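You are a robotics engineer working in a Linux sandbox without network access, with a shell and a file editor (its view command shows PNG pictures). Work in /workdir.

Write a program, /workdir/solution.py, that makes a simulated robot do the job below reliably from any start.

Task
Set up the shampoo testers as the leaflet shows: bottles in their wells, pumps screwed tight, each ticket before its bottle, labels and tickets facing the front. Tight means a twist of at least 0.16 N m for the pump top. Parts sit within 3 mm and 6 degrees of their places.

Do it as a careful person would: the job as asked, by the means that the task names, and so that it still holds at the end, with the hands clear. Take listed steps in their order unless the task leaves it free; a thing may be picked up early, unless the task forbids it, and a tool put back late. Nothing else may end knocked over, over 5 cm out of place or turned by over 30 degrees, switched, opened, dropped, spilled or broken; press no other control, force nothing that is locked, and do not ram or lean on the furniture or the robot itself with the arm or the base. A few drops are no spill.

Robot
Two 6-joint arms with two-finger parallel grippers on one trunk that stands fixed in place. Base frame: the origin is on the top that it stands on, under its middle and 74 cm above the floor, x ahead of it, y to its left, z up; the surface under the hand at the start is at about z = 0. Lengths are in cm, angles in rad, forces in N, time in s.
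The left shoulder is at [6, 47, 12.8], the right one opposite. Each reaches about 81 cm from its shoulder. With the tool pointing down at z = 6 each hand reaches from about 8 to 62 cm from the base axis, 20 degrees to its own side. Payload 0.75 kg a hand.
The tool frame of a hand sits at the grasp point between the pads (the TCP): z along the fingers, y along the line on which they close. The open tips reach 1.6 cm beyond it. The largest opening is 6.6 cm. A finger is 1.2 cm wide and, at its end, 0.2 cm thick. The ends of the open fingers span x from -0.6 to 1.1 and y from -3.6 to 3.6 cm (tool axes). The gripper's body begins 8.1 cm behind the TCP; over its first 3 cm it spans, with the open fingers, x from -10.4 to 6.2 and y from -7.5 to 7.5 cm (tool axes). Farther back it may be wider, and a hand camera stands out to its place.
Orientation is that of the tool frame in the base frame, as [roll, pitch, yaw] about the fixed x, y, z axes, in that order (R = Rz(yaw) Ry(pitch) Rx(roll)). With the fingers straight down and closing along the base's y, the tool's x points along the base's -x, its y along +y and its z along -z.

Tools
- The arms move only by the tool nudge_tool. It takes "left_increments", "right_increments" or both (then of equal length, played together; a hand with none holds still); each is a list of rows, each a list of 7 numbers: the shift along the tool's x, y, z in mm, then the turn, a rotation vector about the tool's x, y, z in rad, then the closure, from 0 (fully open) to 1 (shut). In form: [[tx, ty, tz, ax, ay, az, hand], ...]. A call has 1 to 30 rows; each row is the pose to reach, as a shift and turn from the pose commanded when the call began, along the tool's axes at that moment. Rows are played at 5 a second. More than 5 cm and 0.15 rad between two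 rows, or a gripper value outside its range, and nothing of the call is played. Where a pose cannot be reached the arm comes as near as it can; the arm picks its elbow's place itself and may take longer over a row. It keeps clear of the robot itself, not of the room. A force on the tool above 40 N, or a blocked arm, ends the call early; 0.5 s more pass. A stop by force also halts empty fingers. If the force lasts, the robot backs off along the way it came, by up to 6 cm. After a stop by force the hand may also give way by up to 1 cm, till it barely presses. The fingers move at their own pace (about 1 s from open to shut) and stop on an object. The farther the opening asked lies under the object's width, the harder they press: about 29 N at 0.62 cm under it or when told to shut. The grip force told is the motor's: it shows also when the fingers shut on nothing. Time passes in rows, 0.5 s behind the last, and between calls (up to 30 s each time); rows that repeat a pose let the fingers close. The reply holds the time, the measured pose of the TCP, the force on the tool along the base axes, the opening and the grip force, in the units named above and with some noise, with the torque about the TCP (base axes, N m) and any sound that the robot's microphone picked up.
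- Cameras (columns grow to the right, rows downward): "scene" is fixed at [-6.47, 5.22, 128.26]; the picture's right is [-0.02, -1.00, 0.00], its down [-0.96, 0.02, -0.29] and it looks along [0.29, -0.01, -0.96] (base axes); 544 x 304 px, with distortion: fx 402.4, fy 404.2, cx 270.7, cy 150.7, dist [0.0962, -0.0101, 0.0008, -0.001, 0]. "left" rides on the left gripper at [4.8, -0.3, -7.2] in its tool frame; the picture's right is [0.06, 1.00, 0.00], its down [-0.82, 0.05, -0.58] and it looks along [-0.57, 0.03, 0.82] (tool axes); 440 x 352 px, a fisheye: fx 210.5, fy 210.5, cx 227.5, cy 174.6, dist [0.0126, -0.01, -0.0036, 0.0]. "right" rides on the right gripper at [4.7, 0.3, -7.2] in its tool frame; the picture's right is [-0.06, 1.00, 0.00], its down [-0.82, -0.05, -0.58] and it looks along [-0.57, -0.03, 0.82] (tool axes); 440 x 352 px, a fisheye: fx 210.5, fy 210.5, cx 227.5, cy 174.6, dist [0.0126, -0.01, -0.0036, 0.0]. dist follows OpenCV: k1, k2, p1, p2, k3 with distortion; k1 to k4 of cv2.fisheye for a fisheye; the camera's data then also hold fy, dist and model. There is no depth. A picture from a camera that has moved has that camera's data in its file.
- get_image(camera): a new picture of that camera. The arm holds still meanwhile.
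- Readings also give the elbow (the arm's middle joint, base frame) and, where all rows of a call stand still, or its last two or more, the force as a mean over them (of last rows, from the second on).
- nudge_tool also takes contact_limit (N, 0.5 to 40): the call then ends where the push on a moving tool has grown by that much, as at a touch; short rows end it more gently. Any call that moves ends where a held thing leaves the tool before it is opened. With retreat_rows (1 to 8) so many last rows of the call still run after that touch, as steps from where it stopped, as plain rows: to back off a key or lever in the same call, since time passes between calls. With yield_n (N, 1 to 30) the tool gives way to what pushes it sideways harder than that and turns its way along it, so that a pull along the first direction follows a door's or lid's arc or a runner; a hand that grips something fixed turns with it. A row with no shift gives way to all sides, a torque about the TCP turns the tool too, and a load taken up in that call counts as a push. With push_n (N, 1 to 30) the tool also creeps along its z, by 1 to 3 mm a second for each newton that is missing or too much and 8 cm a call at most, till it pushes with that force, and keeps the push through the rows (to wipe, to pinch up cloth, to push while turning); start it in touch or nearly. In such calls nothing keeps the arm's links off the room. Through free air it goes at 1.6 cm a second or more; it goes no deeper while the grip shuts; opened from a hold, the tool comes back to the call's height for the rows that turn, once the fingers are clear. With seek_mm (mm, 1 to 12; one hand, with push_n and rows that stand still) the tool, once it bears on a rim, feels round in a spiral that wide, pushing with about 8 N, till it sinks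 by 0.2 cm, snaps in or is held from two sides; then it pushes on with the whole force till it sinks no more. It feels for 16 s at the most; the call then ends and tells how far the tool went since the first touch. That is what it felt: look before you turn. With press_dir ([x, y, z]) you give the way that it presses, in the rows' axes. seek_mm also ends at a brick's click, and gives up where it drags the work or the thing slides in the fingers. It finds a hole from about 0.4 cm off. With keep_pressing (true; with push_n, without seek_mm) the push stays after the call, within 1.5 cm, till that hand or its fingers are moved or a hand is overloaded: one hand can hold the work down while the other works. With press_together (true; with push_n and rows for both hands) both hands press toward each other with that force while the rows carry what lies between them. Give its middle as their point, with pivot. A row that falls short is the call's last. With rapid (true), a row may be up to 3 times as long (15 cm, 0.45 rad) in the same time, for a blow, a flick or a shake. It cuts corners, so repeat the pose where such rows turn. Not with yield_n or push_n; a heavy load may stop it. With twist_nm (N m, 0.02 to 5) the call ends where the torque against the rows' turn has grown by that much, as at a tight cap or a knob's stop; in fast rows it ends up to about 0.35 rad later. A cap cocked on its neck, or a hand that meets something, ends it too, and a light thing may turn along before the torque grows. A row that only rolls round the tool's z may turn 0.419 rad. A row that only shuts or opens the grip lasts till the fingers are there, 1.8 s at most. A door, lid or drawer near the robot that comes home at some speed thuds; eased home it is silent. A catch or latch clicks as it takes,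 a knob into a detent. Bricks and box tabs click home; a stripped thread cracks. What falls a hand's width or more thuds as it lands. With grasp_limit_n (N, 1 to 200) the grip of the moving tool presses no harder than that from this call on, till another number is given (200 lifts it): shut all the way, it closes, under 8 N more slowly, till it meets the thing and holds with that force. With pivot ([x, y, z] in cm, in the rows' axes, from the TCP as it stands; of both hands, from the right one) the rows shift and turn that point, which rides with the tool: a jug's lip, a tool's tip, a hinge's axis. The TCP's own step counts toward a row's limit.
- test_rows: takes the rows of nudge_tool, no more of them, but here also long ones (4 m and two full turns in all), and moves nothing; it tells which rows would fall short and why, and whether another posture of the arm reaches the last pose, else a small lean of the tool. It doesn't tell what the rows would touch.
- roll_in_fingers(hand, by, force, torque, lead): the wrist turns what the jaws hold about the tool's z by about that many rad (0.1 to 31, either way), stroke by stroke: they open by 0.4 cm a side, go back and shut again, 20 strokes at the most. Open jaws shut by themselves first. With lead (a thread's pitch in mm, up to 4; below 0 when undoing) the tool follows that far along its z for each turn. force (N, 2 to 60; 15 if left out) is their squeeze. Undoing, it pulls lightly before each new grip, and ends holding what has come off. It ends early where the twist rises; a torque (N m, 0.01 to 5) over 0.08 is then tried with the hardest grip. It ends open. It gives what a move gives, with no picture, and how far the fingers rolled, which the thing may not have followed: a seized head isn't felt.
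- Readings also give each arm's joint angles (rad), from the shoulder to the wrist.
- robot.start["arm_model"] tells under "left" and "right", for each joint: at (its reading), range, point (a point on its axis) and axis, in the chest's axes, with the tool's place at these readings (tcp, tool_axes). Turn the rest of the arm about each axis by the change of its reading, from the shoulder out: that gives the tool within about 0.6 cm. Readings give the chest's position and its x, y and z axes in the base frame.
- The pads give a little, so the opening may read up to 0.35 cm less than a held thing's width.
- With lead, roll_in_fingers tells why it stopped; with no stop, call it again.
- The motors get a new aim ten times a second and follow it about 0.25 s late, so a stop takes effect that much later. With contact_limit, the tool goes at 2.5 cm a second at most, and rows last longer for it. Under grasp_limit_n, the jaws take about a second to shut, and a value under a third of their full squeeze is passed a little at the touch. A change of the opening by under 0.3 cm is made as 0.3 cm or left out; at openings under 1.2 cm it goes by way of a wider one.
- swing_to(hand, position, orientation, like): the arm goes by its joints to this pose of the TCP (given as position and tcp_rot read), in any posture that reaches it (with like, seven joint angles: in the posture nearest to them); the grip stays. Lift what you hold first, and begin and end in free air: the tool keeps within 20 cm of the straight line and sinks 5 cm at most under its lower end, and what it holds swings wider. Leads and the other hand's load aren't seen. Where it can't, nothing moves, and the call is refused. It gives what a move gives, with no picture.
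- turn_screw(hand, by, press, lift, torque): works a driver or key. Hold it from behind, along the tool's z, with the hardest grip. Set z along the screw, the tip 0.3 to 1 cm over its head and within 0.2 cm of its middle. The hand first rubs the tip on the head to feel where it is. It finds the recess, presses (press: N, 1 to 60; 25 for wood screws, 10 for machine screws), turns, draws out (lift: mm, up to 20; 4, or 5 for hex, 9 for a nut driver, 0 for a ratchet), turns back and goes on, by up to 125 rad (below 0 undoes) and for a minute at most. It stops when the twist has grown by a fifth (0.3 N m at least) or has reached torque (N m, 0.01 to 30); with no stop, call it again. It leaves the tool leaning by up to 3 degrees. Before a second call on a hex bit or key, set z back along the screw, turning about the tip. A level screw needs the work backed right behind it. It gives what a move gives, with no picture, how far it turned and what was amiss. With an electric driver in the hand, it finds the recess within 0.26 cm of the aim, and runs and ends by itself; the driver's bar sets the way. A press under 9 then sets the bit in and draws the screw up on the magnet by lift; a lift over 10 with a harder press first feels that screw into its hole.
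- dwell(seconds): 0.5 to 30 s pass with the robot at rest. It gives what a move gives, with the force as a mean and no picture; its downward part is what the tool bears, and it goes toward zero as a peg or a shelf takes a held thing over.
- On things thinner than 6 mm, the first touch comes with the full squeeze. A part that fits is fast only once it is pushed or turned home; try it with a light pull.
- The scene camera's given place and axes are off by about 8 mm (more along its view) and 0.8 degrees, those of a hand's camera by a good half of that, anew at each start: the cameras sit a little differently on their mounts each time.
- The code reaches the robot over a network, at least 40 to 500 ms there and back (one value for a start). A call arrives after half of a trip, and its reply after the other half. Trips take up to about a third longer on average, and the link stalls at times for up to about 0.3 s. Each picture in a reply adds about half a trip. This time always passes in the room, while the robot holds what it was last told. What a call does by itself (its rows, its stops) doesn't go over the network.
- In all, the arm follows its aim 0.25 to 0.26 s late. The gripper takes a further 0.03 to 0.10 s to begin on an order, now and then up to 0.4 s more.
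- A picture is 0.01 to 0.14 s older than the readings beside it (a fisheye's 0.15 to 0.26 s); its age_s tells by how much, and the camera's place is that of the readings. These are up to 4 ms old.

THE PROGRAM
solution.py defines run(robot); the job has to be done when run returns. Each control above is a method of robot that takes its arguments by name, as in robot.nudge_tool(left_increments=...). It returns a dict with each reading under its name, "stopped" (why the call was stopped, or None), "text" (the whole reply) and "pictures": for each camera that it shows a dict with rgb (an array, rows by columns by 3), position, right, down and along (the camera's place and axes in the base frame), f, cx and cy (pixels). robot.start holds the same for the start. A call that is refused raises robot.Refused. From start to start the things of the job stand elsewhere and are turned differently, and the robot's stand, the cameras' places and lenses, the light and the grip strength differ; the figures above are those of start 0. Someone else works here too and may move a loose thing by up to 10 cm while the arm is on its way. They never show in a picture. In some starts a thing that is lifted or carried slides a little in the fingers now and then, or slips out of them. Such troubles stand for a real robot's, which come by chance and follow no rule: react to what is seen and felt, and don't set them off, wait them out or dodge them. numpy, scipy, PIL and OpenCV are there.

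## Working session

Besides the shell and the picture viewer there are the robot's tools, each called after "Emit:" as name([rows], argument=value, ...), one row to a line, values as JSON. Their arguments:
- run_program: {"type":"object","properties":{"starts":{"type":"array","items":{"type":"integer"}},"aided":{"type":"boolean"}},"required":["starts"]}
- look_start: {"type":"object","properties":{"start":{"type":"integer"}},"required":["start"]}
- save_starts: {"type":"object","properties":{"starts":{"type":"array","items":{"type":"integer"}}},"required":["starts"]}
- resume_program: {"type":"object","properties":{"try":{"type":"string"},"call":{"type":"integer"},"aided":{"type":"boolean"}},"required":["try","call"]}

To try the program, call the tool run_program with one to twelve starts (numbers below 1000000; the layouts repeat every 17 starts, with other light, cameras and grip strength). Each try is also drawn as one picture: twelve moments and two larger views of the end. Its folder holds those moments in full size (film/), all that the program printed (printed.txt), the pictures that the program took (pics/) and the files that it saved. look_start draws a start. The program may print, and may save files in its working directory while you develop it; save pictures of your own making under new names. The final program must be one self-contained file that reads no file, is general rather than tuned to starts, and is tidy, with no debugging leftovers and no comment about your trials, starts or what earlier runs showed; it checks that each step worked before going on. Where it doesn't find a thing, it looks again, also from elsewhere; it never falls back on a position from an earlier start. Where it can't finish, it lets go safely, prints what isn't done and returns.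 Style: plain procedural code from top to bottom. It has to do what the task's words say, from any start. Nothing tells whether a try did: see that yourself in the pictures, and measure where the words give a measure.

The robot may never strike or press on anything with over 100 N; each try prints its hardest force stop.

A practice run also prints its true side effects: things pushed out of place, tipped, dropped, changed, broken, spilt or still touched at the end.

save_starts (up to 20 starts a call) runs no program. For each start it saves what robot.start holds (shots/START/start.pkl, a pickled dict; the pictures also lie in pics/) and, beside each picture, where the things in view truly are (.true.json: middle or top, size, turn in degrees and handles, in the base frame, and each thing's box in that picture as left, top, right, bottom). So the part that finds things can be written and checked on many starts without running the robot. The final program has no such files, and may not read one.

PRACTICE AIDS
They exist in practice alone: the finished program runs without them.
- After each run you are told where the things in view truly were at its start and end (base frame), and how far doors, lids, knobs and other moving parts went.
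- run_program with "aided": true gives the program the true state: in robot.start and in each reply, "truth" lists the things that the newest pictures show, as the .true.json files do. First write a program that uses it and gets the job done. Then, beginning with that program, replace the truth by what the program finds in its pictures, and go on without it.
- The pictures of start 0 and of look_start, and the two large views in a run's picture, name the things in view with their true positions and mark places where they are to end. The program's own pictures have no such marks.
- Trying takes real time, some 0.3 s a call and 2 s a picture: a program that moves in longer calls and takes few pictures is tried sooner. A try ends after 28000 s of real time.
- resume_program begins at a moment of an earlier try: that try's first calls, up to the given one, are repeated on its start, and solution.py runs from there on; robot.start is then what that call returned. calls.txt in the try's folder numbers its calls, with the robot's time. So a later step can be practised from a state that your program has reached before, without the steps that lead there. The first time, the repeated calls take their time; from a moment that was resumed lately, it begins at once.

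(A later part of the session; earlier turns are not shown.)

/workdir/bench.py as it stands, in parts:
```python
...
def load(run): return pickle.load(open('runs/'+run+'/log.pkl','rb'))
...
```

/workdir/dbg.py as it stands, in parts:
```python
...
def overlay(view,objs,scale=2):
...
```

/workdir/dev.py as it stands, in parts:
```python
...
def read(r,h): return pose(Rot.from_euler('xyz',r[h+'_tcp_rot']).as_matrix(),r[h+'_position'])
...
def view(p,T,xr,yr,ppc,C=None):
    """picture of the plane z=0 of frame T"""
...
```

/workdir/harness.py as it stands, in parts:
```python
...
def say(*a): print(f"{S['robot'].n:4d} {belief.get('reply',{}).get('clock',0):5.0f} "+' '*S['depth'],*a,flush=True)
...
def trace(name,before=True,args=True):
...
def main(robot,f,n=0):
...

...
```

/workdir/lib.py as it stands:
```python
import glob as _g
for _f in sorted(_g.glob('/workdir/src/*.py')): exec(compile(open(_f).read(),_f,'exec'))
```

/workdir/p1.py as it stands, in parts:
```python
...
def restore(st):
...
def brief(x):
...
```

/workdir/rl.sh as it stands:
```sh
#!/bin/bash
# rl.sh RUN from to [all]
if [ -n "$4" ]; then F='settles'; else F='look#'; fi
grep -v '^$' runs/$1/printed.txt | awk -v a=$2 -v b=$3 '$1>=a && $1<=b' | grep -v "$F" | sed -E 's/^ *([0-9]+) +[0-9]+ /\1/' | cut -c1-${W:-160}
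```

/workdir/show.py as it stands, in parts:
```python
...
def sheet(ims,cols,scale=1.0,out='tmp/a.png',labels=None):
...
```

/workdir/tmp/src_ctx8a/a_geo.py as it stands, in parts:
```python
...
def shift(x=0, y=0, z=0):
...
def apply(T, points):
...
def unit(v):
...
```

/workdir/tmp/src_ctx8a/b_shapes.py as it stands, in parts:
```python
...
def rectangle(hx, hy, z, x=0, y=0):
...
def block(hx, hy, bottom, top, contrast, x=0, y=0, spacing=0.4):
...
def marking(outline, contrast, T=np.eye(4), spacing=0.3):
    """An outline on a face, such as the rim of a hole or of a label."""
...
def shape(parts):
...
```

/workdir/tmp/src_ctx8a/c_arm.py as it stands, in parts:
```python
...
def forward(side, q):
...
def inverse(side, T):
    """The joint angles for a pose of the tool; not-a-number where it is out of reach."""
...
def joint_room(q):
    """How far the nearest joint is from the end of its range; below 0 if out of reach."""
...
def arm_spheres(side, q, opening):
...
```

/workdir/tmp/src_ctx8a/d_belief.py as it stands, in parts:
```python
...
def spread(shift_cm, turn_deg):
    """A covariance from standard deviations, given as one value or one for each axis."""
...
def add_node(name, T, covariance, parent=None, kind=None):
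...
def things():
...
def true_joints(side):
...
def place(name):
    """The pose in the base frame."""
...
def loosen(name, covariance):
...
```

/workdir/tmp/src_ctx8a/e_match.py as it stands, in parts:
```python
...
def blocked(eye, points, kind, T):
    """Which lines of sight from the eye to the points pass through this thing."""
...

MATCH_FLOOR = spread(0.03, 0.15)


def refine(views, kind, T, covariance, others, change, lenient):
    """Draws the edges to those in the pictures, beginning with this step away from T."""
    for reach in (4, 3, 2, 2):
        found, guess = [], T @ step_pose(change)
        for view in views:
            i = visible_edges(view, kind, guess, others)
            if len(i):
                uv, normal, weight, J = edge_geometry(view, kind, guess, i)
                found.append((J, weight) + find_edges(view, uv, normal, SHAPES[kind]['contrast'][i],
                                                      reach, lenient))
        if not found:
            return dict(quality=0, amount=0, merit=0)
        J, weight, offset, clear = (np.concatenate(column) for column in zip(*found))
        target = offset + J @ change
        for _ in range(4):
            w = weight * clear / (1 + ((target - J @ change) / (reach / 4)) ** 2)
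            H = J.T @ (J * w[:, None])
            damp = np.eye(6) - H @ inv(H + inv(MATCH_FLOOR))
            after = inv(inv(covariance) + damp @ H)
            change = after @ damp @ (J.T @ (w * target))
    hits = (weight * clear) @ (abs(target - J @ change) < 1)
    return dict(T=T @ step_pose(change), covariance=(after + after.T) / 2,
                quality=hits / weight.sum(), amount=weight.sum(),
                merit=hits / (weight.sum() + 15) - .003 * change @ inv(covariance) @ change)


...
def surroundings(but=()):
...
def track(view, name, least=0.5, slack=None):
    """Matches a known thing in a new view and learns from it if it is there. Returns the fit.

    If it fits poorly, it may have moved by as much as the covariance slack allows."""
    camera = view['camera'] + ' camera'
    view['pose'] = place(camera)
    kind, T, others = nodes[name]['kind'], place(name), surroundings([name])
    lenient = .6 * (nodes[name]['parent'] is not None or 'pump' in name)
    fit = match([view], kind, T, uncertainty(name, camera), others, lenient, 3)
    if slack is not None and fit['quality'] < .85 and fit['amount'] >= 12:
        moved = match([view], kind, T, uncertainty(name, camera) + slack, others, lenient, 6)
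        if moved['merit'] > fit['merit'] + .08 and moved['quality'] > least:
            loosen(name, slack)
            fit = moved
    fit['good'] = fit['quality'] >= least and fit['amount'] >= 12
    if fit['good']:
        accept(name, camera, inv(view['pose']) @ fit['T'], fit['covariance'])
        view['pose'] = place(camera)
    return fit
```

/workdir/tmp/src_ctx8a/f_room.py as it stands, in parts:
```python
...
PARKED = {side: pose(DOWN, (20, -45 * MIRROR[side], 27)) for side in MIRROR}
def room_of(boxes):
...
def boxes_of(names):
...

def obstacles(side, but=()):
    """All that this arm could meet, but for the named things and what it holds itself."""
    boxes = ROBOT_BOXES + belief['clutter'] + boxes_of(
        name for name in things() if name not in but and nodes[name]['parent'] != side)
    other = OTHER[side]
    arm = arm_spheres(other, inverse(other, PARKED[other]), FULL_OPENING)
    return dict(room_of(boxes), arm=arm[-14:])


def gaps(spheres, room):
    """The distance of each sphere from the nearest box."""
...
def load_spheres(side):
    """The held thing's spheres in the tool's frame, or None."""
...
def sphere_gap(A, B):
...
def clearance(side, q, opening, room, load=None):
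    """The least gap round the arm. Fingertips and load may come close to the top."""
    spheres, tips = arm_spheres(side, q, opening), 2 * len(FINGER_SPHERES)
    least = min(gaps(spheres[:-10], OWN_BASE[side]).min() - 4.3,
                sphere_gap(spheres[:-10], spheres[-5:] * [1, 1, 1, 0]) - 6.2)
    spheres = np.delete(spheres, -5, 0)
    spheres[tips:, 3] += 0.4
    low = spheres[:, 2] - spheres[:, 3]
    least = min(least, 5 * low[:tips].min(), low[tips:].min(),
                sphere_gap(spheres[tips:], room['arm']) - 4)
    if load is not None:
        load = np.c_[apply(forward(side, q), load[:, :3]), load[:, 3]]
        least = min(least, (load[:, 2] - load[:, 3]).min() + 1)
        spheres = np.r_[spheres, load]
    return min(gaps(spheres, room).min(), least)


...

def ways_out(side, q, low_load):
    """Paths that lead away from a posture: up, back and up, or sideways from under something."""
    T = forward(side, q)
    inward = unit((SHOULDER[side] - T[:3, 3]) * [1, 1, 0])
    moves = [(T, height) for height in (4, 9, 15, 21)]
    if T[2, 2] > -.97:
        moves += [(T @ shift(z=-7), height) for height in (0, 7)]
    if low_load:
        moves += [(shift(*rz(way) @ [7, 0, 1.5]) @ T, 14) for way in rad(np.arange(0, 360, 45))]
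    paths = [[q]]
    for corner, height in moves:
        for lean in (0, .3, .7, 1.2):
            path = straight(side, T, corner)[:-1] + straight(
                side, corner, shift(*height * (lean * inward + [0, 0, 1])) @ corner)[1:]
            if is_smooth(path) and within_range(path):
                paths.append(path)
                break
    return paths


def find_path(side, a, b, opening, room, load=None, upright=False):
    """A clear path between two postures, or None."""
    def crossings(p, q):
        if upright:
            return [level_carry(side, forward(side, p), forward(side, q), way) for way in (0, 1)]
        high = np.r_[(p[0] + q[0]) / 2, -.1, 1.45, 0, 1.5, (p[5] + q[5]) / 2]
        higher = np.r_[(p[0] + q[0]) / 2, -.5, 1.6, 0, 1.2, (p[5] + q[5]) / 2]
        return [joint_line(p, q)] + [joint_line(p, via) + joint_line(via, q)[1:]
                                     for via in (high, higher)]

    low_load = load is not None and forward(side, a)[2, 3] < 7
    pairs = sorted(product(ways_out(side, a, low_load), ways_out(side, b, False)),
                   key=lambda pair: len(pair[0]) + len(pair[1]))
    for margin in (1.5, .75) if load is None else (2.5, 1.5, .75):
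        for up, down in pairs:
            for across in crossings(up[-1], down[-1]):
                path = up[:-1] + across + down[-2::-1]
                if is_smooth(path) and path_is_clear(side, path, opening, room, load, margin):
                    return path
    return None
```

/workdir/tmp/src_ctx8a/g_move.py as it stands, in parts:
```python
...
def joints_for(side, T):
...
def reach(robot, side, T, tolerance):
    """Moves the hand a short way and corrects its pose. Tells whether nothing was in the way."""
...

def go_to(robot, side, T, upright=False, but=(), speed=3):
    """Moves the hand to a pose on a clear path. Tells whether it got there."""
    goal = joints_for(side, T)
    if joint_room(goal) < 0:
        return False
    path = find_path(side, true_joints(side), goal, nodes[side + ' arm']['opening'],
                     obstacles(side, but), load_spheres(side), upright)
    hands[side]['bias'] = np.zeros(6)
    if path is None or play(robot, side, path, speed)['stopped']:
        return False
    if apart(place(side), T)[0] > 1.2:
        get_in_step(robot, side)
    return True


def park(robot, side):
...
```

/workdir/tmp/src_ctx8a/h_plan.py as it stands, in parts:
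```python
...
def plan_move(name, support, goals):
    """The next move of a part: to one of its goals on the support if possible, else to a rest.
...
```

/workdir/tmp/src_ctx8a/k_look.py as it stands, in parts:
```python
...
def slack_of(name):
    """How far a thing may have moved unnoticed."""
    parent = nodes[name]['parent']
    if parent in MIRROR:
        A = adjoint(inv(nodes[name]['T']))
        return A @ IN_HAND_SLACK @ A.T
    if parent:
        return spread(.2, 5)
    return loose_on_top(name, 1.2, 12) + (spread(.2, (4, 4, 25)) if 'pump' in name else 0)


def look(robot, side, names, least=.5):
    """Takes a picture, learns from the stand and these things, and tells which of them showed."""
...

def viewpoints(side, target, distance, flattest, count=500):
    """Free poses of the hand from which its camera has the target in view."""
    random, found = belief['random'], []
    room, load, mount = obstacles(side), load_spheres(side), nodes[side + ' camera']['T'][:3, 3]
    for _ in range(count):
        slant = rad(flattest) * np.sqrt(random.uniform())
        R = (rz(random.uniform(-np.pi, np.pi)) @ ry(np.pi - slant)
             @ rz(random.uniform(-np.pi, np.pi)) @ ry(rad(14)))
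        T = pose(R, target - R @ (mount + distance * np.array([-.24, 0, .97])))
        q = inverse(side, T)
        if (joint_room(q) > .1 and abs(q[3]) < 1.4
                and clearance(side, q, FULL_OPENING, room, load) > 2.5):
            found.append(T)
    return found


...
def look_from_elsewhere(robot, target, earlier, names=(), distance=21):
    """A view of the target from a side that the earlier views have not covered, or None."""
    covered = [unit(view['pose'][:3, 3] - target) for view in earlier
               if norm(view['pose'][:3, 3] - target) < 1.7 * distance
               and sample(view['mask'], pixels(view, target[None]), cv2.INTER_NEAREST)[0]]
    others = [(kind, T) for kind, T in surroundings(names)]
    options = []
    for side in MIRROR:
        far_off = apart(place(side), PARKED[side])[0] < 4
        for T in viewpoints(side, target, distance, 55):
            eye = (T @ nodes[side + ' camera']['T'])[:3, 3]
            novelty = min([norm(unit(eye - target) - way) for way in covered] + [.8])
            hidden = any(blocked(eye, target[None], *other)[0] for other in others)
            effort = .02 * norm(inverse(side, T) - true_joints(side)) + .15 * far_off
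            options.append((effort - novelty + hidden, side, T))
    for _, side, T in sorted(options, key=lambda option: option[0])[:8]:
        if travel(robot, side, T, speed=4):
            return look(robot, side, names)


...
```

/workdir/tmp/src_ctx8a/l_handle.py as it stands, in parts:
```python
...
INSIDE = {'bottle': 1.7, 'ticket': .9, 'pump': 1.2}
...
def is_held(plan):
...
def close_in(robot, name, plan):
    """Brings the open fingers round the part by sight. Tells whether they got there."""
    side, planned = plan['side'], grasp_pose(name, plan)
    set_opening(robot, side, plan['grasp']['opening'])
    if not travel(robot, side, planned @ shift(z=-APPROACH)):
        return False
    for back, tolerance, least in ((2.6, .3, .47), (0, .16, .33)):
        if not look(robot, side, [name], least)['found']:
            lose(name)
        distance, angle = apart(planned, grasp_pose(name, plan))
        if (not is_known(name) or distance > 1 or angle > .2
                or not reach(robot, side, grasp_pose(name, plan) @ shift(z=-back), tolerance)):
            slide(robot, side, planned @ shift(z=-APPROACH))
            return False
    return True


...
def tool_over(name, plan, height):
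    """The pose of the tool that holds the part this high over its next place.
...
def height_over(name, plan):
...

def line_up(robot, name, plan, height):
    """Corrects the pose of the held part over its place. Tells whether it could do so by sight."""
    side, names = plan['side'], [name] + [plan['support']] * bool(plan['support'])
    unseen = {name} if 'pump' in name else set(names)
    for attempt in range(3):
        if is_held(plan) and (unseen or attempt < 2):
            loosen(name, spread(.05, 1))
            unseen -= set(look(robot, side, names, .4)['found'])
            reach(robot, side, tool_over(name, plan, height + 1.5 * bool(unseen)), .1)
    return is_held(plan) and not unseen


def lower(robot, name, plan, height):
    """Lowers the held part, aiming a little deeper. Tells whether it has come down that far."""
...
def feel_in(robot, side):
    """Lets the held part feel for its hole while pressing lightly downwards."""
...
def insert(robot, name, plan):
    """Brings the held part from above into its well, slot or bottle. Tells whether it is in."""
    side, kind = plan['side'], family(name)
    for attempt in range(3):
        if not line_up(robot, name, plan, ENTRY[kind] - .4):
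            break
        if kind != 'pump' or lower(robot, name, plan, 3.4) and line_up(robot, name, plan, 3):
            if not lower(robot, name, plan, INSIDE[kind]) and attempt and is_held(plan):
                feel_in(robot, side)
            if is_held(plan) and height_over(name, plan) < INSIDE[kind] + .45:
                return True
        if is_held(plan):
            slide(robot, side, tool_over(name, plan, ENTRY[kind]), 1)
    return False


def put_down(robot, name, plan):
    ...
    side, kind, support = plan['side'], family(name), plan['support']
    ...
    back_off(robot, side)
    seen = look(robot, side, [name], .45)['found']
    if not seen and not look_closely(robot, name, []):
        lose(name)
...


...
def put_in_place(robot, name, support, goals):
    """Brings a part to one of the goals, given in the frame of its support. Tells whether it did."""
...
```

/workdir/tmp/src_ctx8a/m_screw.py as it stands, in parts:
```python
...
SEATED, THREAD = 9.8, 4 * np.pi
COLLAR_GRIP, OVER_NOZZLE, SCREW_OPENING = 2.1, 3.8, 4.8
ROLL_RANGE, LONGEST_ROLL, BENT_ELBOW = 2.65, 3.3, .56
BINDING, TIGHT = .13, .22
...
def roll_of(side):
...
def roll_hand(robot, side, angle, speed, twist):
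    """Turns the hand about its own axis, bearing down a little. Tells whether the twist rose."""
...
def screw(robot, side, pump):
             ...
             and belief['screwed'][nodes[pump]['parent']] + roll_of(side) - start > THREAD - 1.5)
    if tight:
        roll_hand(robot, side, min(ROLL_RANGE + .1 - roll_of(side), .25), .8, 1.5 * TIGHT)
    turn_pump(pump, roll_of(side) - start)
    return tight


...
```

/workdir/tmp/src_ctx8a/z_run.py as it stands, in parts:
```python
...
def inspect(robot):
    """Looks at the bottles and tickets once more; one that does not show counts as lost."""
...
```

View /workdir/tmp/a.png

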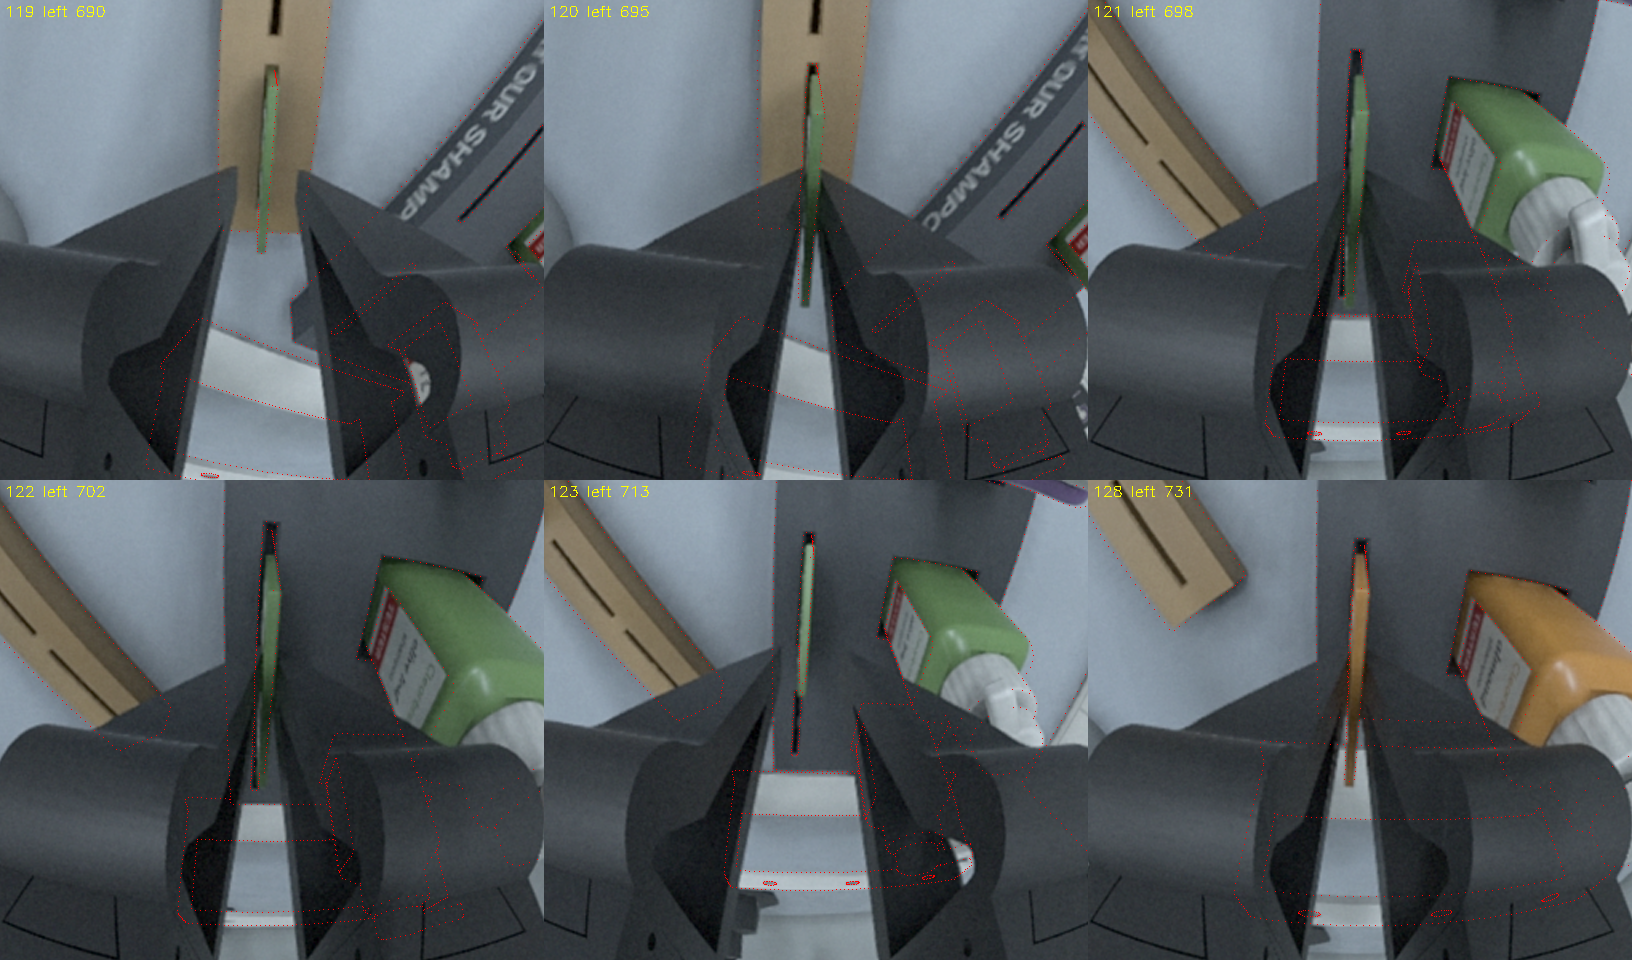

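```bash
cd /workdir && ./rl.sh 039_start47 495 545 all | head -50; cat > t36.py <<'E'
from dbg import *
import lib
n,a,b,c,extra=pickle.load(open('runs/039_start47/cp_526.pkl','rb')); nodes.clear(); nodes.update(a); belief.clear(); belief.update(b); hands.update(c)
side='right'; q=true_joints(side); op=nodes[side+' arm']['opening']; room=obstacles(side)
print(q,op,place(side)[:3], clearance(side,q,op,room), joint_room(q))
S=arm_spheres(side,q,op)
for name in things(): print(name, gaps(S,room_of(boxes_of([name]))).min().round(2), end='; ')
print()
for p in ways_out(side,q,False): print(len(p), np.array([clearance(side,x,op,room) for x in p]), joint_room(p[-1]))
print(find_path(side,q,joints_for(side,PARKED[side]),op,room) is not None)
E
python t36.py
```

```text
495   look#84 pump 3:85/93 
495  put_down pump 3 <right tilt90 w3.1 c2.2 final>
499   look#85 pump 3:84/94 almond b:0/0! est[9.37 2.12 23.05 yaw-121 tilt1] 
505   settle 0.37 [-0.06 -0.13  0.33]
507   look#86 pump 3:86/94 almond b:0/0! est[9.54 2.11 20.40 yaw-122 tilt0] 
510   lower 3.4 -> True 3.04 Fz 0.5
512   look#87 pump 3:82/71 almond b:86/49~0.2,2 est[9.36 1.84 13.91 yaw-121 tilt0] 
517   look#88 pump 3:84/69 almond b:81/52 est[9.48 1.60 13.78 yaw-119 tilt2] 
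520   lower 1.2 -> True 0.78 Fz 2.0
521   lower 0 -> False 0.69 Fz 9.4
526   look#89 pump 3:72/85~0.3,4 est[-0.06 0.00 10.37 yaw-118 tilt3] 
526 tighten pump 3
527  go_to failed right [ 20. -45.  27.] q [ 0.14 -0.71  2.03  0.    1.82  0.14]
527  go_to failed right [ 20. -45.  27.] q [ 0.14 -0.71  2.03  0.    1.82  0.14]
527  go_to failed right [ 20. -45.  27.] q [ 0.14 -0.71  2.03  0.    1.82  0.14]
527  go_to failed right [ 20. -45.  27.] q [ 0.14 -0.71  2.03  0.    1.82  0.14]
527  see_nozzle False [  1.32   0.44 -12.  ] [-0.06  0.   10.37] yaw-118 sum0.0 true[yaw-121 top14.7 tilt6]
527  go_to failed right [ 20. -45.  27.] q [ 0.14 -0.71  2.03  0.    1.82  0.14]
527  go_to failed right [ 20. -45.  27.] q [ 0.14 -0.71  2.03  0.    1.82  0.14]
527  go_to failed right [ 20. -45.  27.] q [ 0.14 -0.71  2.03  0.    1.82  0.14]
527  go_to failed right [ 20. -45.  27.] q [ 0.14 -0.71  2.03  0.    1.82  0.14]
527  see_nozzle False [  1.32   0.44 -12.  ] [-0.06  0.   10.37] yaw-118 sum0.0 true[yaw-121 top14.7 tilt6]
527  go_to failed right [ 20. -45.  27.] q [ 0.14 -0.71  2.03  0.    1.82  0.14]
527  go_to failed right [ 20. -45.  27.] q [ 0.14 -0.71  2.03  0.    1.82  0.14]
527  go_to failed right [ 20. -45.  27.] q [ 0.14 -0.71  2.03  0.    1.82  0.14]
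527  go_to failed right [ 20. -45.  27.] q [ 0.14 -0.71  2.03  0.    1.82  0.14]
527  see_nozzle False [  1.32   0.44 -12.  ] [-0.06  0.   10.37] yaw-118 sum0.0 true[yaw-121 top14.7 tilt6]
527  lose pump 3 -> None 
527 tighten -> False 
527 inspect 
530  look#90 stand:96/239 fig bott:82/70 est[-9.48 1.72 1.16 yaw-0 tilt0] true[-9.50 1.90 foot0.8 yaw-1 tilt0]
533  look#91 stand:84/214 olive bo:94/58 est[0.04 1.84 1.13 yaw-1 tilt2] true[0.10 1.90 foot0.8 yaw-1 tilt0]
536  look#92 stand:80/160 almond b:69/72 est[9.53 1.87 0.95 yaw0 tilt1] true[9.50 1.80 foot0.8 yaw-1 tilt0]
539  look#93 stand:97/193 fig tick:95/55 
542  look#94 stand:96/191 olive ti:92/55 
545  look#95 stand:81/144 almond t:96/57 
545 put_in_place fig bottle stand
545 put_in_place olive bottle stand
545 put_in_place almond bottle stand
545 put_in_place pump 1 fig bottle
545 tighten pump 1
[ 1.51  0.85  1.34 -1.58  1.67  2.2 ] 4.56 [[ 0.06  0.14  0.99 29.01]
 [ 0.01  0.99 -0.14  1.12]
 [-1.    0.01  0.06 11.82]] -0.07060021314061604 0.29668287798988313
stand 5.12; rest 2.67; holder 10.23; leaflet 26.77; fig bottle 13.39; olive bottle 5.29; almond bottle 2.8; fig ticket 3.39; olive ticket 0.5; almond ticket 6.03; pump 1 13.4; pump 2 6.3; pump 3 3.54; 
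1 [-0.07] 0.29668287798988313
5 [-0.07 -0.07 -0.07 -0.07 -0.07] 0.37549124951613433
9 [-0.07 -0.07 -0.07 -0.07 -0.07 -0.07 -0.07 -0.07 -0.07] 0.4357160767642041
14 [-0.07 -0.07 -0.07 -0.07 -0.07 -0.07 -0.07 -0.07 -0.07 -0.07 -0.07 -0.07 -0.07 -0.07] 0.4402713123224149
19 [-0.07 -0.07 -0.07 -0.07 -0.07 -0.07 -0.07 -0.07 -0.07 -0.07 -0.07 -0.07 -0.07 -0.07 -0.07 -0.07 -0.07 -0.07 -0.07] 0.44785919904859584
7 [-0.07 -1.05 -2.   -3.06 -4.11 -5.16 -6.21] 0.25801726753494725
12 [-0.07 -1.05 -2.   -3.06 -4.11 -5.16 -6.2  -6.19 -6.18 -6.16 -6.15 -6.13] 0.3144251128499669
False
```

```bash
cd /workdir && python - <<'E'
import re
def sub(path, old, new, count=1):
    s=open(path).read(); assert s.count(old)>=1, (path, old); open(path,'w').write(s.replace(old,new) if count==0 else s.replace(old,new,count))
# screw
sub('src/m_screw.py','COLLAR_GRIP, OVER_NOZZLE, SCREW_OPENING = 2.1, 3.8, 4.8','COLLAR_GRIP, OVER_NOZZLE = 2.1, 3.8')
sub('src/m_screw.py','SCREW_OPENING','FULL_OPENING',0)
sub('src/m_screw.py','''    if tight:
        roll_hand(robot, side, min(ROLL_RANGE + .1 - roll_of(side), .25), .8, 1.5 * TIGHT)
''','')
# match floor
sub('src/e_match.py','''MATCH_FLOOR = spread(0.03, 0.15)


def refine(views, kind, T, covariance, others, change, lenient):
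    """Draws the edges to those in the pictures, beginning with this step away from T."""
''','''def facing(eye, T):
    """The cosine under which a ticket's face is seen."""
    return abs(unit(eye - apply(T, [0, 0, 3])) @ T[:3, 1])


def least_error(views, kind, T):
    """What a match cannot tell: seen edge-on, a ticket hardly shows how it sits in its plane."""
    if kind.split()[-1] in ('ticket', 'card') and all(facing(v['pose'][:3, 3], T) < .2 for v in views):
        return spread((.6, .03, .6), (.3, 9, .15))
    return spread(.03, .15)


def refine(views, kind, T, covariance, others, change, lenient):
    """Draws the edges to those in the pictures, beginning with this step away from T."""
    floor = least_error(views, kind, T)
''')
sub('src/e_match.py','inv(H + inv(MATCH_FLOOR))','inv(H + inv(floor))')
sub('src/e_match.py',"""    lenient = .6 * (nodes[name]['parent'] is not None or 'pump' in name)
""","""    parent = nodes[name]['parent']
    lenient = .6 * (parent == 'rest' if 'ticket' in name else parent is not None or 'pump' in name)
""")
# room
sub('src/f_room.py','''def obstacles(side, but=()):
    """All that this arm could meet, but for the named things and what it holds itself."""
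''','''def obstacles(side, but=(), other_parked=True):
    """All that this arm could meet, but for the named things and what it holds itself."""
''')
sub('src/f_room.py','''    arm = arm_spheres(other, inverse(other, PARKED[other]), FULL_OPENING)
    return dict(room_of(boxes), arm=arm[-14:])
''','''    if other_parked:
        arm = arm_spheres(other, inverse(other, PARKED[other]), FULL_OPENING)[-14:]
    else:
        arm = arm_spheres(other, true_joints(other), nodes[other + ' arm']['opening'])
    return dict(room_of(boxes), arm=arm)
''')
sub('src/f_room.py',"""low[tips:].min(),
                sphere_gap(spheres[tips:], room['arm']) - 4)""","""low[tips:].min(), sphere_gap(spheres, room['arm']) - 4)""")
sub('src/f_room.py','''def ways_out(side, q, low_load):
    """Paths that lead away from a posture: up, back and up, or sideways from under something."""''','''def ways_out(side, q, rises):
    """Paths that lead away from a posture: up, back and up, or first sideways with these rises."""''')
sub('src/f_room.py','''    if low_load:
        moves += [(shift(*rz(way) @ [7, 0, 1.5]) @ T, 14) for way in rad(np.arange(0, 360, 45))]
''','''    moves += [(shift(*rz(way) @ [7, 0, rise]) @ T, 15.5 - rise)
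              for rise in rises for way in rad(np.arange(0, 360, 45))]
''')
sub('src/f_room.py','def find_path(side, a, b, opening, room, load=None, upright=False):','def find_path(side, a, b, opening, room, load, upright, cramped=False):')
sub('src/f_room.py','''    low_load = load is not None and forward(side, a)[2, 3] < 7
    pairs = sorted(product(ways_out(side, a, low_load), ways_out(side, b, False)),
''','''    rises = (0, 4, 10) if cramped else (1.5,) * int(load is not None and forward(side, a)[2, 3] < 7)
    pairs = sorted(product(ways_out(side, a, rises), ways_out(side, b, ())),
''')
sub('src/g_move.py','''def go_to(robot, side, T, upright=False, but=(), speed=3):''','''def go_to(robot, side, T, upright=False, speed=3):''')
sub('src/g_move.py','''    path = find_path(side, true_joints(side), goal, nodes[side + ' arm']['opening'],
                     obstacles(side, but), load_spheres(side), upright)
''','''    task = (side, true_joints(side), goal, nodes[side + ' arm']['opening'],
            obstacles(side, other_parked=False), load_spheres(side), upright)
    path = find_path(*task) or find_path(*task, cramped=True)
''')
E
grep -n "but=" src/*.py; cat >> t36.py <<'E'
E
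sed -i 's/ways_out(side,q,False)/ways_out(side,q,())/; s/^print(find_path.*/t=time.time(); print(find_path(side,q,joints_for(side,PARKED[side]),op,room,None,False) is not None,time.time()-t); p=find_path(side,q,joints_for(side,PARKED[side]),op,room,None,False,True); print(time.time()-t,np.array([clearance(side,x,op,room) for x in p]))/' t36.py; python t36.py | tail -3
```

```text
src/e_match.py:253:def surroundings(but=()):
src/f_room.py:26:def obstacles(side, but=(), other_parked=True):
False 0.24593639373779297
0.39322662353515625 [-0.07  0.52  1.11  1.71  1.82  1.89  2.4   3.    3.57  4.06  4.14  4.25  4.32  4.38  4.44  4.49  4.62  4.75  4.88  5.    5.12  5.23  5.34  5.45  5.55  5.65  5.74  5.83  5.91  5.99  6.06  6.13  6.19
  6.25  6.3   6.34  6.38  6.42  6.45  6.47  6.49  6.51  6.52  6.52  6.52  6.51  6.49  6.48  6.45  6.42  6.39  6.34  6.3   6.25  6.19  6.13  6.06  5.99  5.91  5.83  5.74]
```

```bash
cd /workdir && python - <<'E'
def sub(path, old, new, count=1):
    s=open(path).read(); assert s.count(old)>=1, (path, old); open(path,'w').write(s.replace(old,new) if count==0 else s.replace(old,new,count))
sub('src/k_look.py','''    if parent:
        return spread(.2, 5)
''','''    if parent:
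        return spread((.4, .1, .3), (3, 12, 2)) if 'ticket' in name else spread(.2, 5)
''')
sub('src/k_look.py','''def viewpoints(side, target, distance, flattest, count=500):
    """Free poses of the hand from which its camera has the target in view."""
    random, found = belief['random'], []
    room, load, mount = obstacles(side), load_spheres(side), nodes[side + ' camera']['T'][:3, 3]
    for _ in range(count):
''','''def viewpoints(side, target, distance, flattest, other_parked=True):
    """Free poses of the hand from which its camera has the target in view."""
    random, found = belief['random'], []
    room, mount = obstacles(side, (), other_parked), nodes[side + ' camera']['T'][:3, 3]
    for _ in range(500):
''')
sub('src/k_look.py','''        if (joint_room(q) > .1 and abs(q[3]) < 1.4
                and clearance(side, q, FULL_OPENING, room, load) > 2.5):
            found.append(T)
    return found
''','''        if joint_room(q) > .1 and abs(q[3]) < 1.4 and clearance(side, q, FULL_OPENING, room) > 2.5:
            found.append(T)
    return found


def eye_at(side, T):
    return (T @ nodes[side + ' camera']['T'])[:3, 3]


def drawback(eye, points, names):
    """How poorly these points of the parts show: hidden by other things, or a ticket edge-on."""
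    hidden = np.any([blocked(eye, points, *other) for other in surroundings(names)], 0).mean()
    return hidden + sum(2 * max(.7 - facing(eye, place(name)), 0) for name in names if 'ticket' in name)


def watch_ticket(robot, side, name):
    """Brings the free hand to where it sees the face of the held ticket. Tells whether it did."""
    corners = apply(place(name), [[x, 0, z] for x in (-3, 3) for z in (-2, 2)])
    options = [(drawback(eye_at(side, T), corners, [name]) + distance / 40, T) for distance in (19, 23, 28)
               for T in viewpoints(side, corners.mean(0), distance, 65, False)]
    return any(go_to(robot, side, T, speed=4)
               for cost, T in sorted(options, key=lambda option: option[0])[:6] if cost < 1.6)
''')
sub('src/k_look.py','''    others = [(kind, T) for kind, T in surroundings(names)]
    options = []
''','''    options = []
''')
sub('src/k_look.py','''            eye = (T @ nodes[side + ' camera']['T'])[:3, 3]
            novelty = min([norm(unit(eye - target) - way) for way in covered] + [.8])
            hidden = any(blocked(eye, target[None], *other)[0] for other in others)
            effort = .02 * norm(inverse(side, T) - true_joints(side)) + .15 * far_off
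            options.append((effort - novelty + hidden, side, T))
''','''            eye = eye_at(side, T)
            novelty = min([norm(unit(eye - target) - way) for way in covered] + [.8])
            effort = .02 * norm(inverse(side, T) - true_joints(side)) + .15 * far_off
            options.append((effort - novelty + drawback(eye, target[None], names), side, T))
''')
E
cat > p2.py <<'E'
"""offline: observer poses for tickets"""
from p1 import *
def put(side,q): nodes[side+' arm']['read']=q; nodes[side]['T']=np.eye(4)
def fake_go(robot,side,T,upright=False,speed=3):
    task=(side,true_joints(side),joints_for(side,T),1.7,obstacles(side,other_parked=False),None,False)
    p=find_path(*task) or find_path(*task,cramped=True)
    if p: R.append(T)
    return bool(p)
lib.go_to=fake_go
for st in eval(sys.argv[1]):
    restore(st); out=[]; t=time.time()
    for k,h in enumerate(HUES):
        add_node(h+' bottle',shift((k-1)*9.5,WELL_Y,WELL_FLOOR),spread(.1,1),'stand',h+' bottle'); add_node(PUMPS[k],shift(z=9.2),spread(.1,1),h+' bottle','pump')
    for k,h in enumerate(HUES):
        name=h+' ticket'
        for _ in range(3):
            for s in MIRROR: put(s,inverse(s,PARKED[s]))
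            plan=plan_move(name,'stand',[shift((k-1)*9.5,SLOT_Y,SLOT_FLOOR)])
            if not plan: out.append('NOPLAN'); break
            side=plan['side']; add_node(name,inv(plan['grasp']['T']),spread(.1,1),side,name)
            put(side,inverse(side,tool_over(name,plan,4.5))); nodes[side+' arm']['opening']=.3; R=[]
            if watch_ticket(None,OTHER[side],name):
                eye=eye_at(OTHER[side],R[0]); corners=apply(place(name),[[x,0,z] for x in (-3,3) for z in (-2,2)]); X=apply(inv(place(name)),eye)
                put(OTHER[side],inverse(OTHER[side],R[0])); room=obstacles(side,other_parked=False); room.update(room_of(ROBOT_BOXES))
                c=min(sphere_gap(arm_spheres(side,inverse(side,tool_over(name,plan,z)@shift(z=-b)),1.7),room['arm']) for z,b in ((0,0),(2,0),(0,5.5)))
                out.append(f"{brief(plan)} f{facing(eye,place(name)):.2f} d{norm(X):.0f}{'F' if X[1]<0 else 'B'} h{drawback(eye,corners,[]) :.1f} c{c:.0f}|")
            else: out.append(brief(plan)+' NOWATCH|')
            add_node(name,plan['to'],spread(.1,1),plan['support'],name)
            if plan['final']: break
    print(st-17,' '.join(out),round(time.time()-t),flush=True)
E
python p2.py "range(17,33)"
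```

```text
0 l25w0.3c0.7 f0.68 d23F h0.2 c6| l25w0.3c1.1 f0.67 d23F h0.2 c7| r25w0.3c0.9 f0.68 d19F h0.2 c7| 3
1 l25w0.3c1.1 f0.69 d19F h0.2 c7| l12w0.3c1.2 f0.60 d23F h0.2 c7| l25w0.3c0.7 f0.63 d28B h0.2 c10| 1
2 l25w0.3c0.7 f0.70 d19F h0.2 c6| r25w0.3c1.1 f0.81 d23F h0.2 c7| l25w0.3c1.1 f0.68 d23B h0.2 c10| 1
3 l25w0.3c0.7 f0.59 d19F h0.2 c4| l25w0.3c1.1 f0.66 d23B h0.2 c6| r25w0.3c0.7 f0.60 d23B h0.2 c6| 1
4 l25w0.3c0.7 f0.63 d19F h0.2 c4| l25w0.3c1.1 f0.71 d28F h0.2 c12| r25w0.3c0.7 f0.74 d23F h0.2 c9| 1
5 l25w0.3c0.7 f0.60 d28F h0.2 c9| r25w0.3c1.1 f0.75 d23F h0.2 c7| r25w0.3c0.7 f0.74 d23F h0.2 c8| 1
6 l25w0.3c0.7 f0.58 d19F h0.2 c6| l25w0.3c1.1 f0.48 d19F h0.2 c6| r25w0.3c0.7 f0.72 d19F h0.2 c6| 1
7 l25w0.3c0.7 f0.50 d28F h0.2 c13| l25w0.3c1.1 f0.46 d28F h0.2 c6| l25w0.3c1.1 f0.68 d28F h0.2 c7| 1
8 l25w0.3c0.7 f0.64 d23F h0.2 c7| l25w0.3c1.1 f0.73 d28F h0.2 c8| r25w0.3c1.0 f0.76 d19F h0.2 c6| 1
9 l25w0.3c0.7 f0.46 d28F h0.2 c9| l25w0.3c1.1 f0.39 d28B h0.2 c8| l12w0.3c1.2 f0.62 d28B h0.2 c7| 1
10 l25w0.3c0.7 f0.72 d19F h0.2 c4| l25w0.3c1.1 f0.70 d19F h0.2 c6| l25w0.3c1.1 f0.66 d23F h0.2 c6| 1
11 l25w0.3c0.7 f0.61 d19F h0.2 c5| r25w0.3c1.1 f0.80 d23F h0.2 c7| l25w0.3c1.1 f0.66 d23B h0.2 c8| 1
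12 l25w0.3c0.7 f0.74 d28F h0.2 c9| l25w0.3c1.1 f0.65 d23B h0.2 c6| r25w0.3c0.7 f0.64 d23F h0.2 c7| 1
13 l25w0.3c0.7 f0.60 d23F h0.2 c7| l25w0.3c1.1 f0.70 d28F h0.2 c10| r25w0.3c0.7 f0.77 d19F h0.2 c6| 1
14 l25w0.3c0.7 f0.79 d28F h0.2 c9| r25w0.3c1.1 f0.57 d19F h0.2 c6| r25w0.3c0.7 f0.75 d19F h0.2 c7| 1
15 l25w0.3c0.7 f0.74 d28B h0.5 c11| r25w0.3c1.1 f0.66 d23F h0.2 c8| r25w0.3c0.7 f0.60 d28B h0.2 c8| 1
```

```bash
cd /workdir && python - <<'E'
def sub(path, old, new, count=1):
    s=open(path).read(); assert s.count(old)>=1, (path, old); open(path,'w').write(s.replace(old,new) if count==0 else s.replace(old,new,count))
sub('src/l_handle.py','''def line_up(robot, name, plan, height):
    """Corrects the pose of the held part over its place. Tells whether it could do so by sight."""
    side, names = plan['side'], [name] + [plan['support']] * bool(plan['support'])
    unseen = {name} if 'pump' in name else set(names)
    for attempt in range(3):
        if is_held(plan) and (unseen or attempt < 2):
            loosen(name, spread(.05, 1))
            unseen -= set(look(robot, side, names, .4)['found'])
            reach(robot, side, tool_over(name, plan, height + 1.5 * bool(unseen)), .1)
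    return is_held(plan) and not unseen
''','''def look_at_load(robot, name, plan):
    """Looks at the held part and its next support. Returns which of them the last camera saw."""
    for camera in plan['cameras']:
        loosen(name, spread(.05, 1) if camera == plan['side'] else spread((.12, .02, .12), (.3, 2, .3)))
        view = look(robot, camera, [name] + [plan['support']] * bool(plan['support']), .4)
    return set(view['found'])


def line_up(robot, name, plan, height):
    """Corrects the pose of the held part over its place. Tells whether it could do so by sight."""
    unseen = {name} if 'pump' in name else {name, plan['support']} - {None}
    for attempt in range(3):
        if is_held(plan) and (unseen or attempt < 2):
            unseen -= look_at_load(robot, name, plan)
            reach(robot, plan['side'], tool_over(name, plan, height + 1.5 * bool(unseen)), .1)
    return is_held(plan) and not unseen
''')
sub('src/l_handle.py','''            if not lower(robot, name, plan, INSIDE[kind]) and attempt and is_held(plan):
                feel_in(robot, side)
            if is_held(plan) and height_over(name, plan) < INSIDE[kind] + .45:
                return True
''','''            entered = lower(robot, name, plan, INSIDE[kind])
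            if kind == 'ticket':
                look_at_load(robot, name, plan)
            elif attempt and is_held(plan) and not entered:
                feel_in(robot, side)
            upright = kind != 'ticket' or abs(place(name)[2, 0]) < .08
            if is_held(plan) and upright and height_over(name, plan) < INSIDE[kind] + .45:
                return True
''')
sub('src/l_handle.py','''        return False
    if not (insert(robot, name, plan) if support else
''','''        return False
    watched = kind == 'ticket' and watch_ticket(robot, OTHER[side], name)
    plan = dict(plan, cameras=[side] + [OTHER[side]] * watched)
    if not (insert(robot, name, plan) if support else
''')
sub('src/l_handle.py',"""    seen = look(robot, side, [name], .45)['found']
""","""    seen = look(robot, plan['cameras'][-1], [name], .45)['found']
""")
sub('src/l_handle.py',"""        if not look(robot, side, [name], least)['found']:
""","""        if name not in look(robot, side, ['rest'] * (nodes[name]['parent'] == 'rest') + [name], least)['found']:
""")
E
python - <<'E'
import sys; sys.path.insert(0,'/workdir')
import os; os.chdir('/workdir')
from dbg import *
import lib
lib.SHAPES['rest']=shape([block(12, 1.97, 0, 2.2, HUES['almond'])]+[marking(rectangle(3.16,.24,2.2,k*REST_PITCH),DARKER) for k in (-1,0,1)])
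ims=[]
for run,i in (('039_start43',118),('039_start43',121),('039_start43',124),('039_start43',133),('039_start43',134),('039_start43',135)):
    e=pickle.load(open(f'runs/{run}/log.pkl','rb'))[i]; v=dict(e['pic'],pose=e['pose'],mask=np.ones_like(e['mask'])); ims.append(overlay(v,[o for o in e['objs'] if o[0]=='rest'],1.5))
sheet(ims,3,1)
E
```

```text
(no output)
```

View /workdir/tmp/a.png

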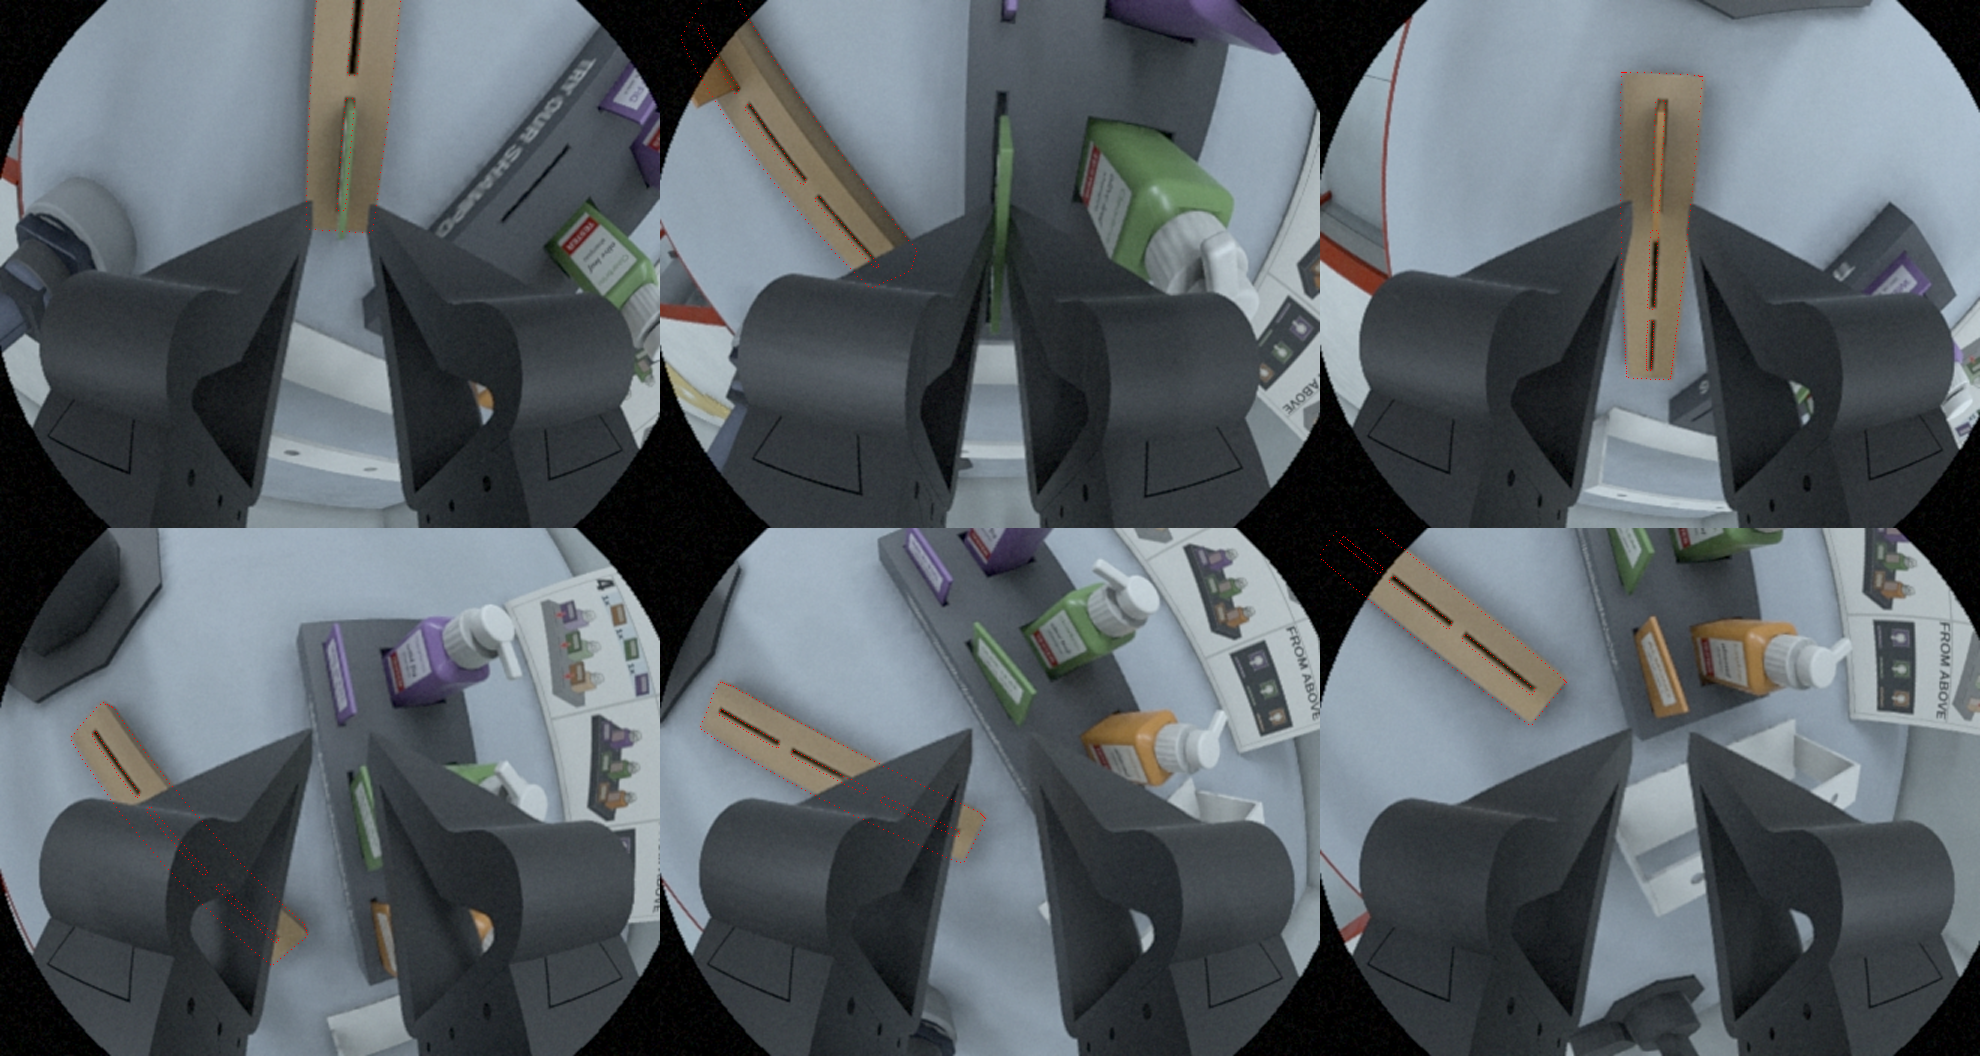

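```bash
cd /workdir && for s in 43 44 47 48 49; do echo $s $(grep -m1 "put_in_place fig ticket" runs/039_start$s/printed.txt); done; cat >> harness.py <<'E'
def tickets_only(path):
    def f(robot):
        restore(robot,path)
        for rnd in range(2):
            for k,h in enumerate(HUES): say('->',lib.put_in_place(robot,h+' ticket','stand',[shift((k-1)*9.5,SLOT_Y,SLOT_FLOOR)]))
            if not rnd: lib.inspect(robot)
        for side in MIRROR: park(robot,side)
    return f
trace('watch_ticket',False)
E
cat > solution.py <<'E'
import sys; sys.path.insert(0,'/workdir')
import harness, lib
def run(robot): harness.main(robot, harness.tickets_only('/workdir/runs/039_start43/cp_654.pkl'))
E
python -c "import harness"
```

```text
43 654 1573 put_in_place fig ticket stand
44 597 1268 put_in_place fig ticket stand
47 826 1847 put_in_place fig ticket stand
48 663 1352 put_in_place fig ticket stand
49 710 1459 put_in_place fig ticket stand
```

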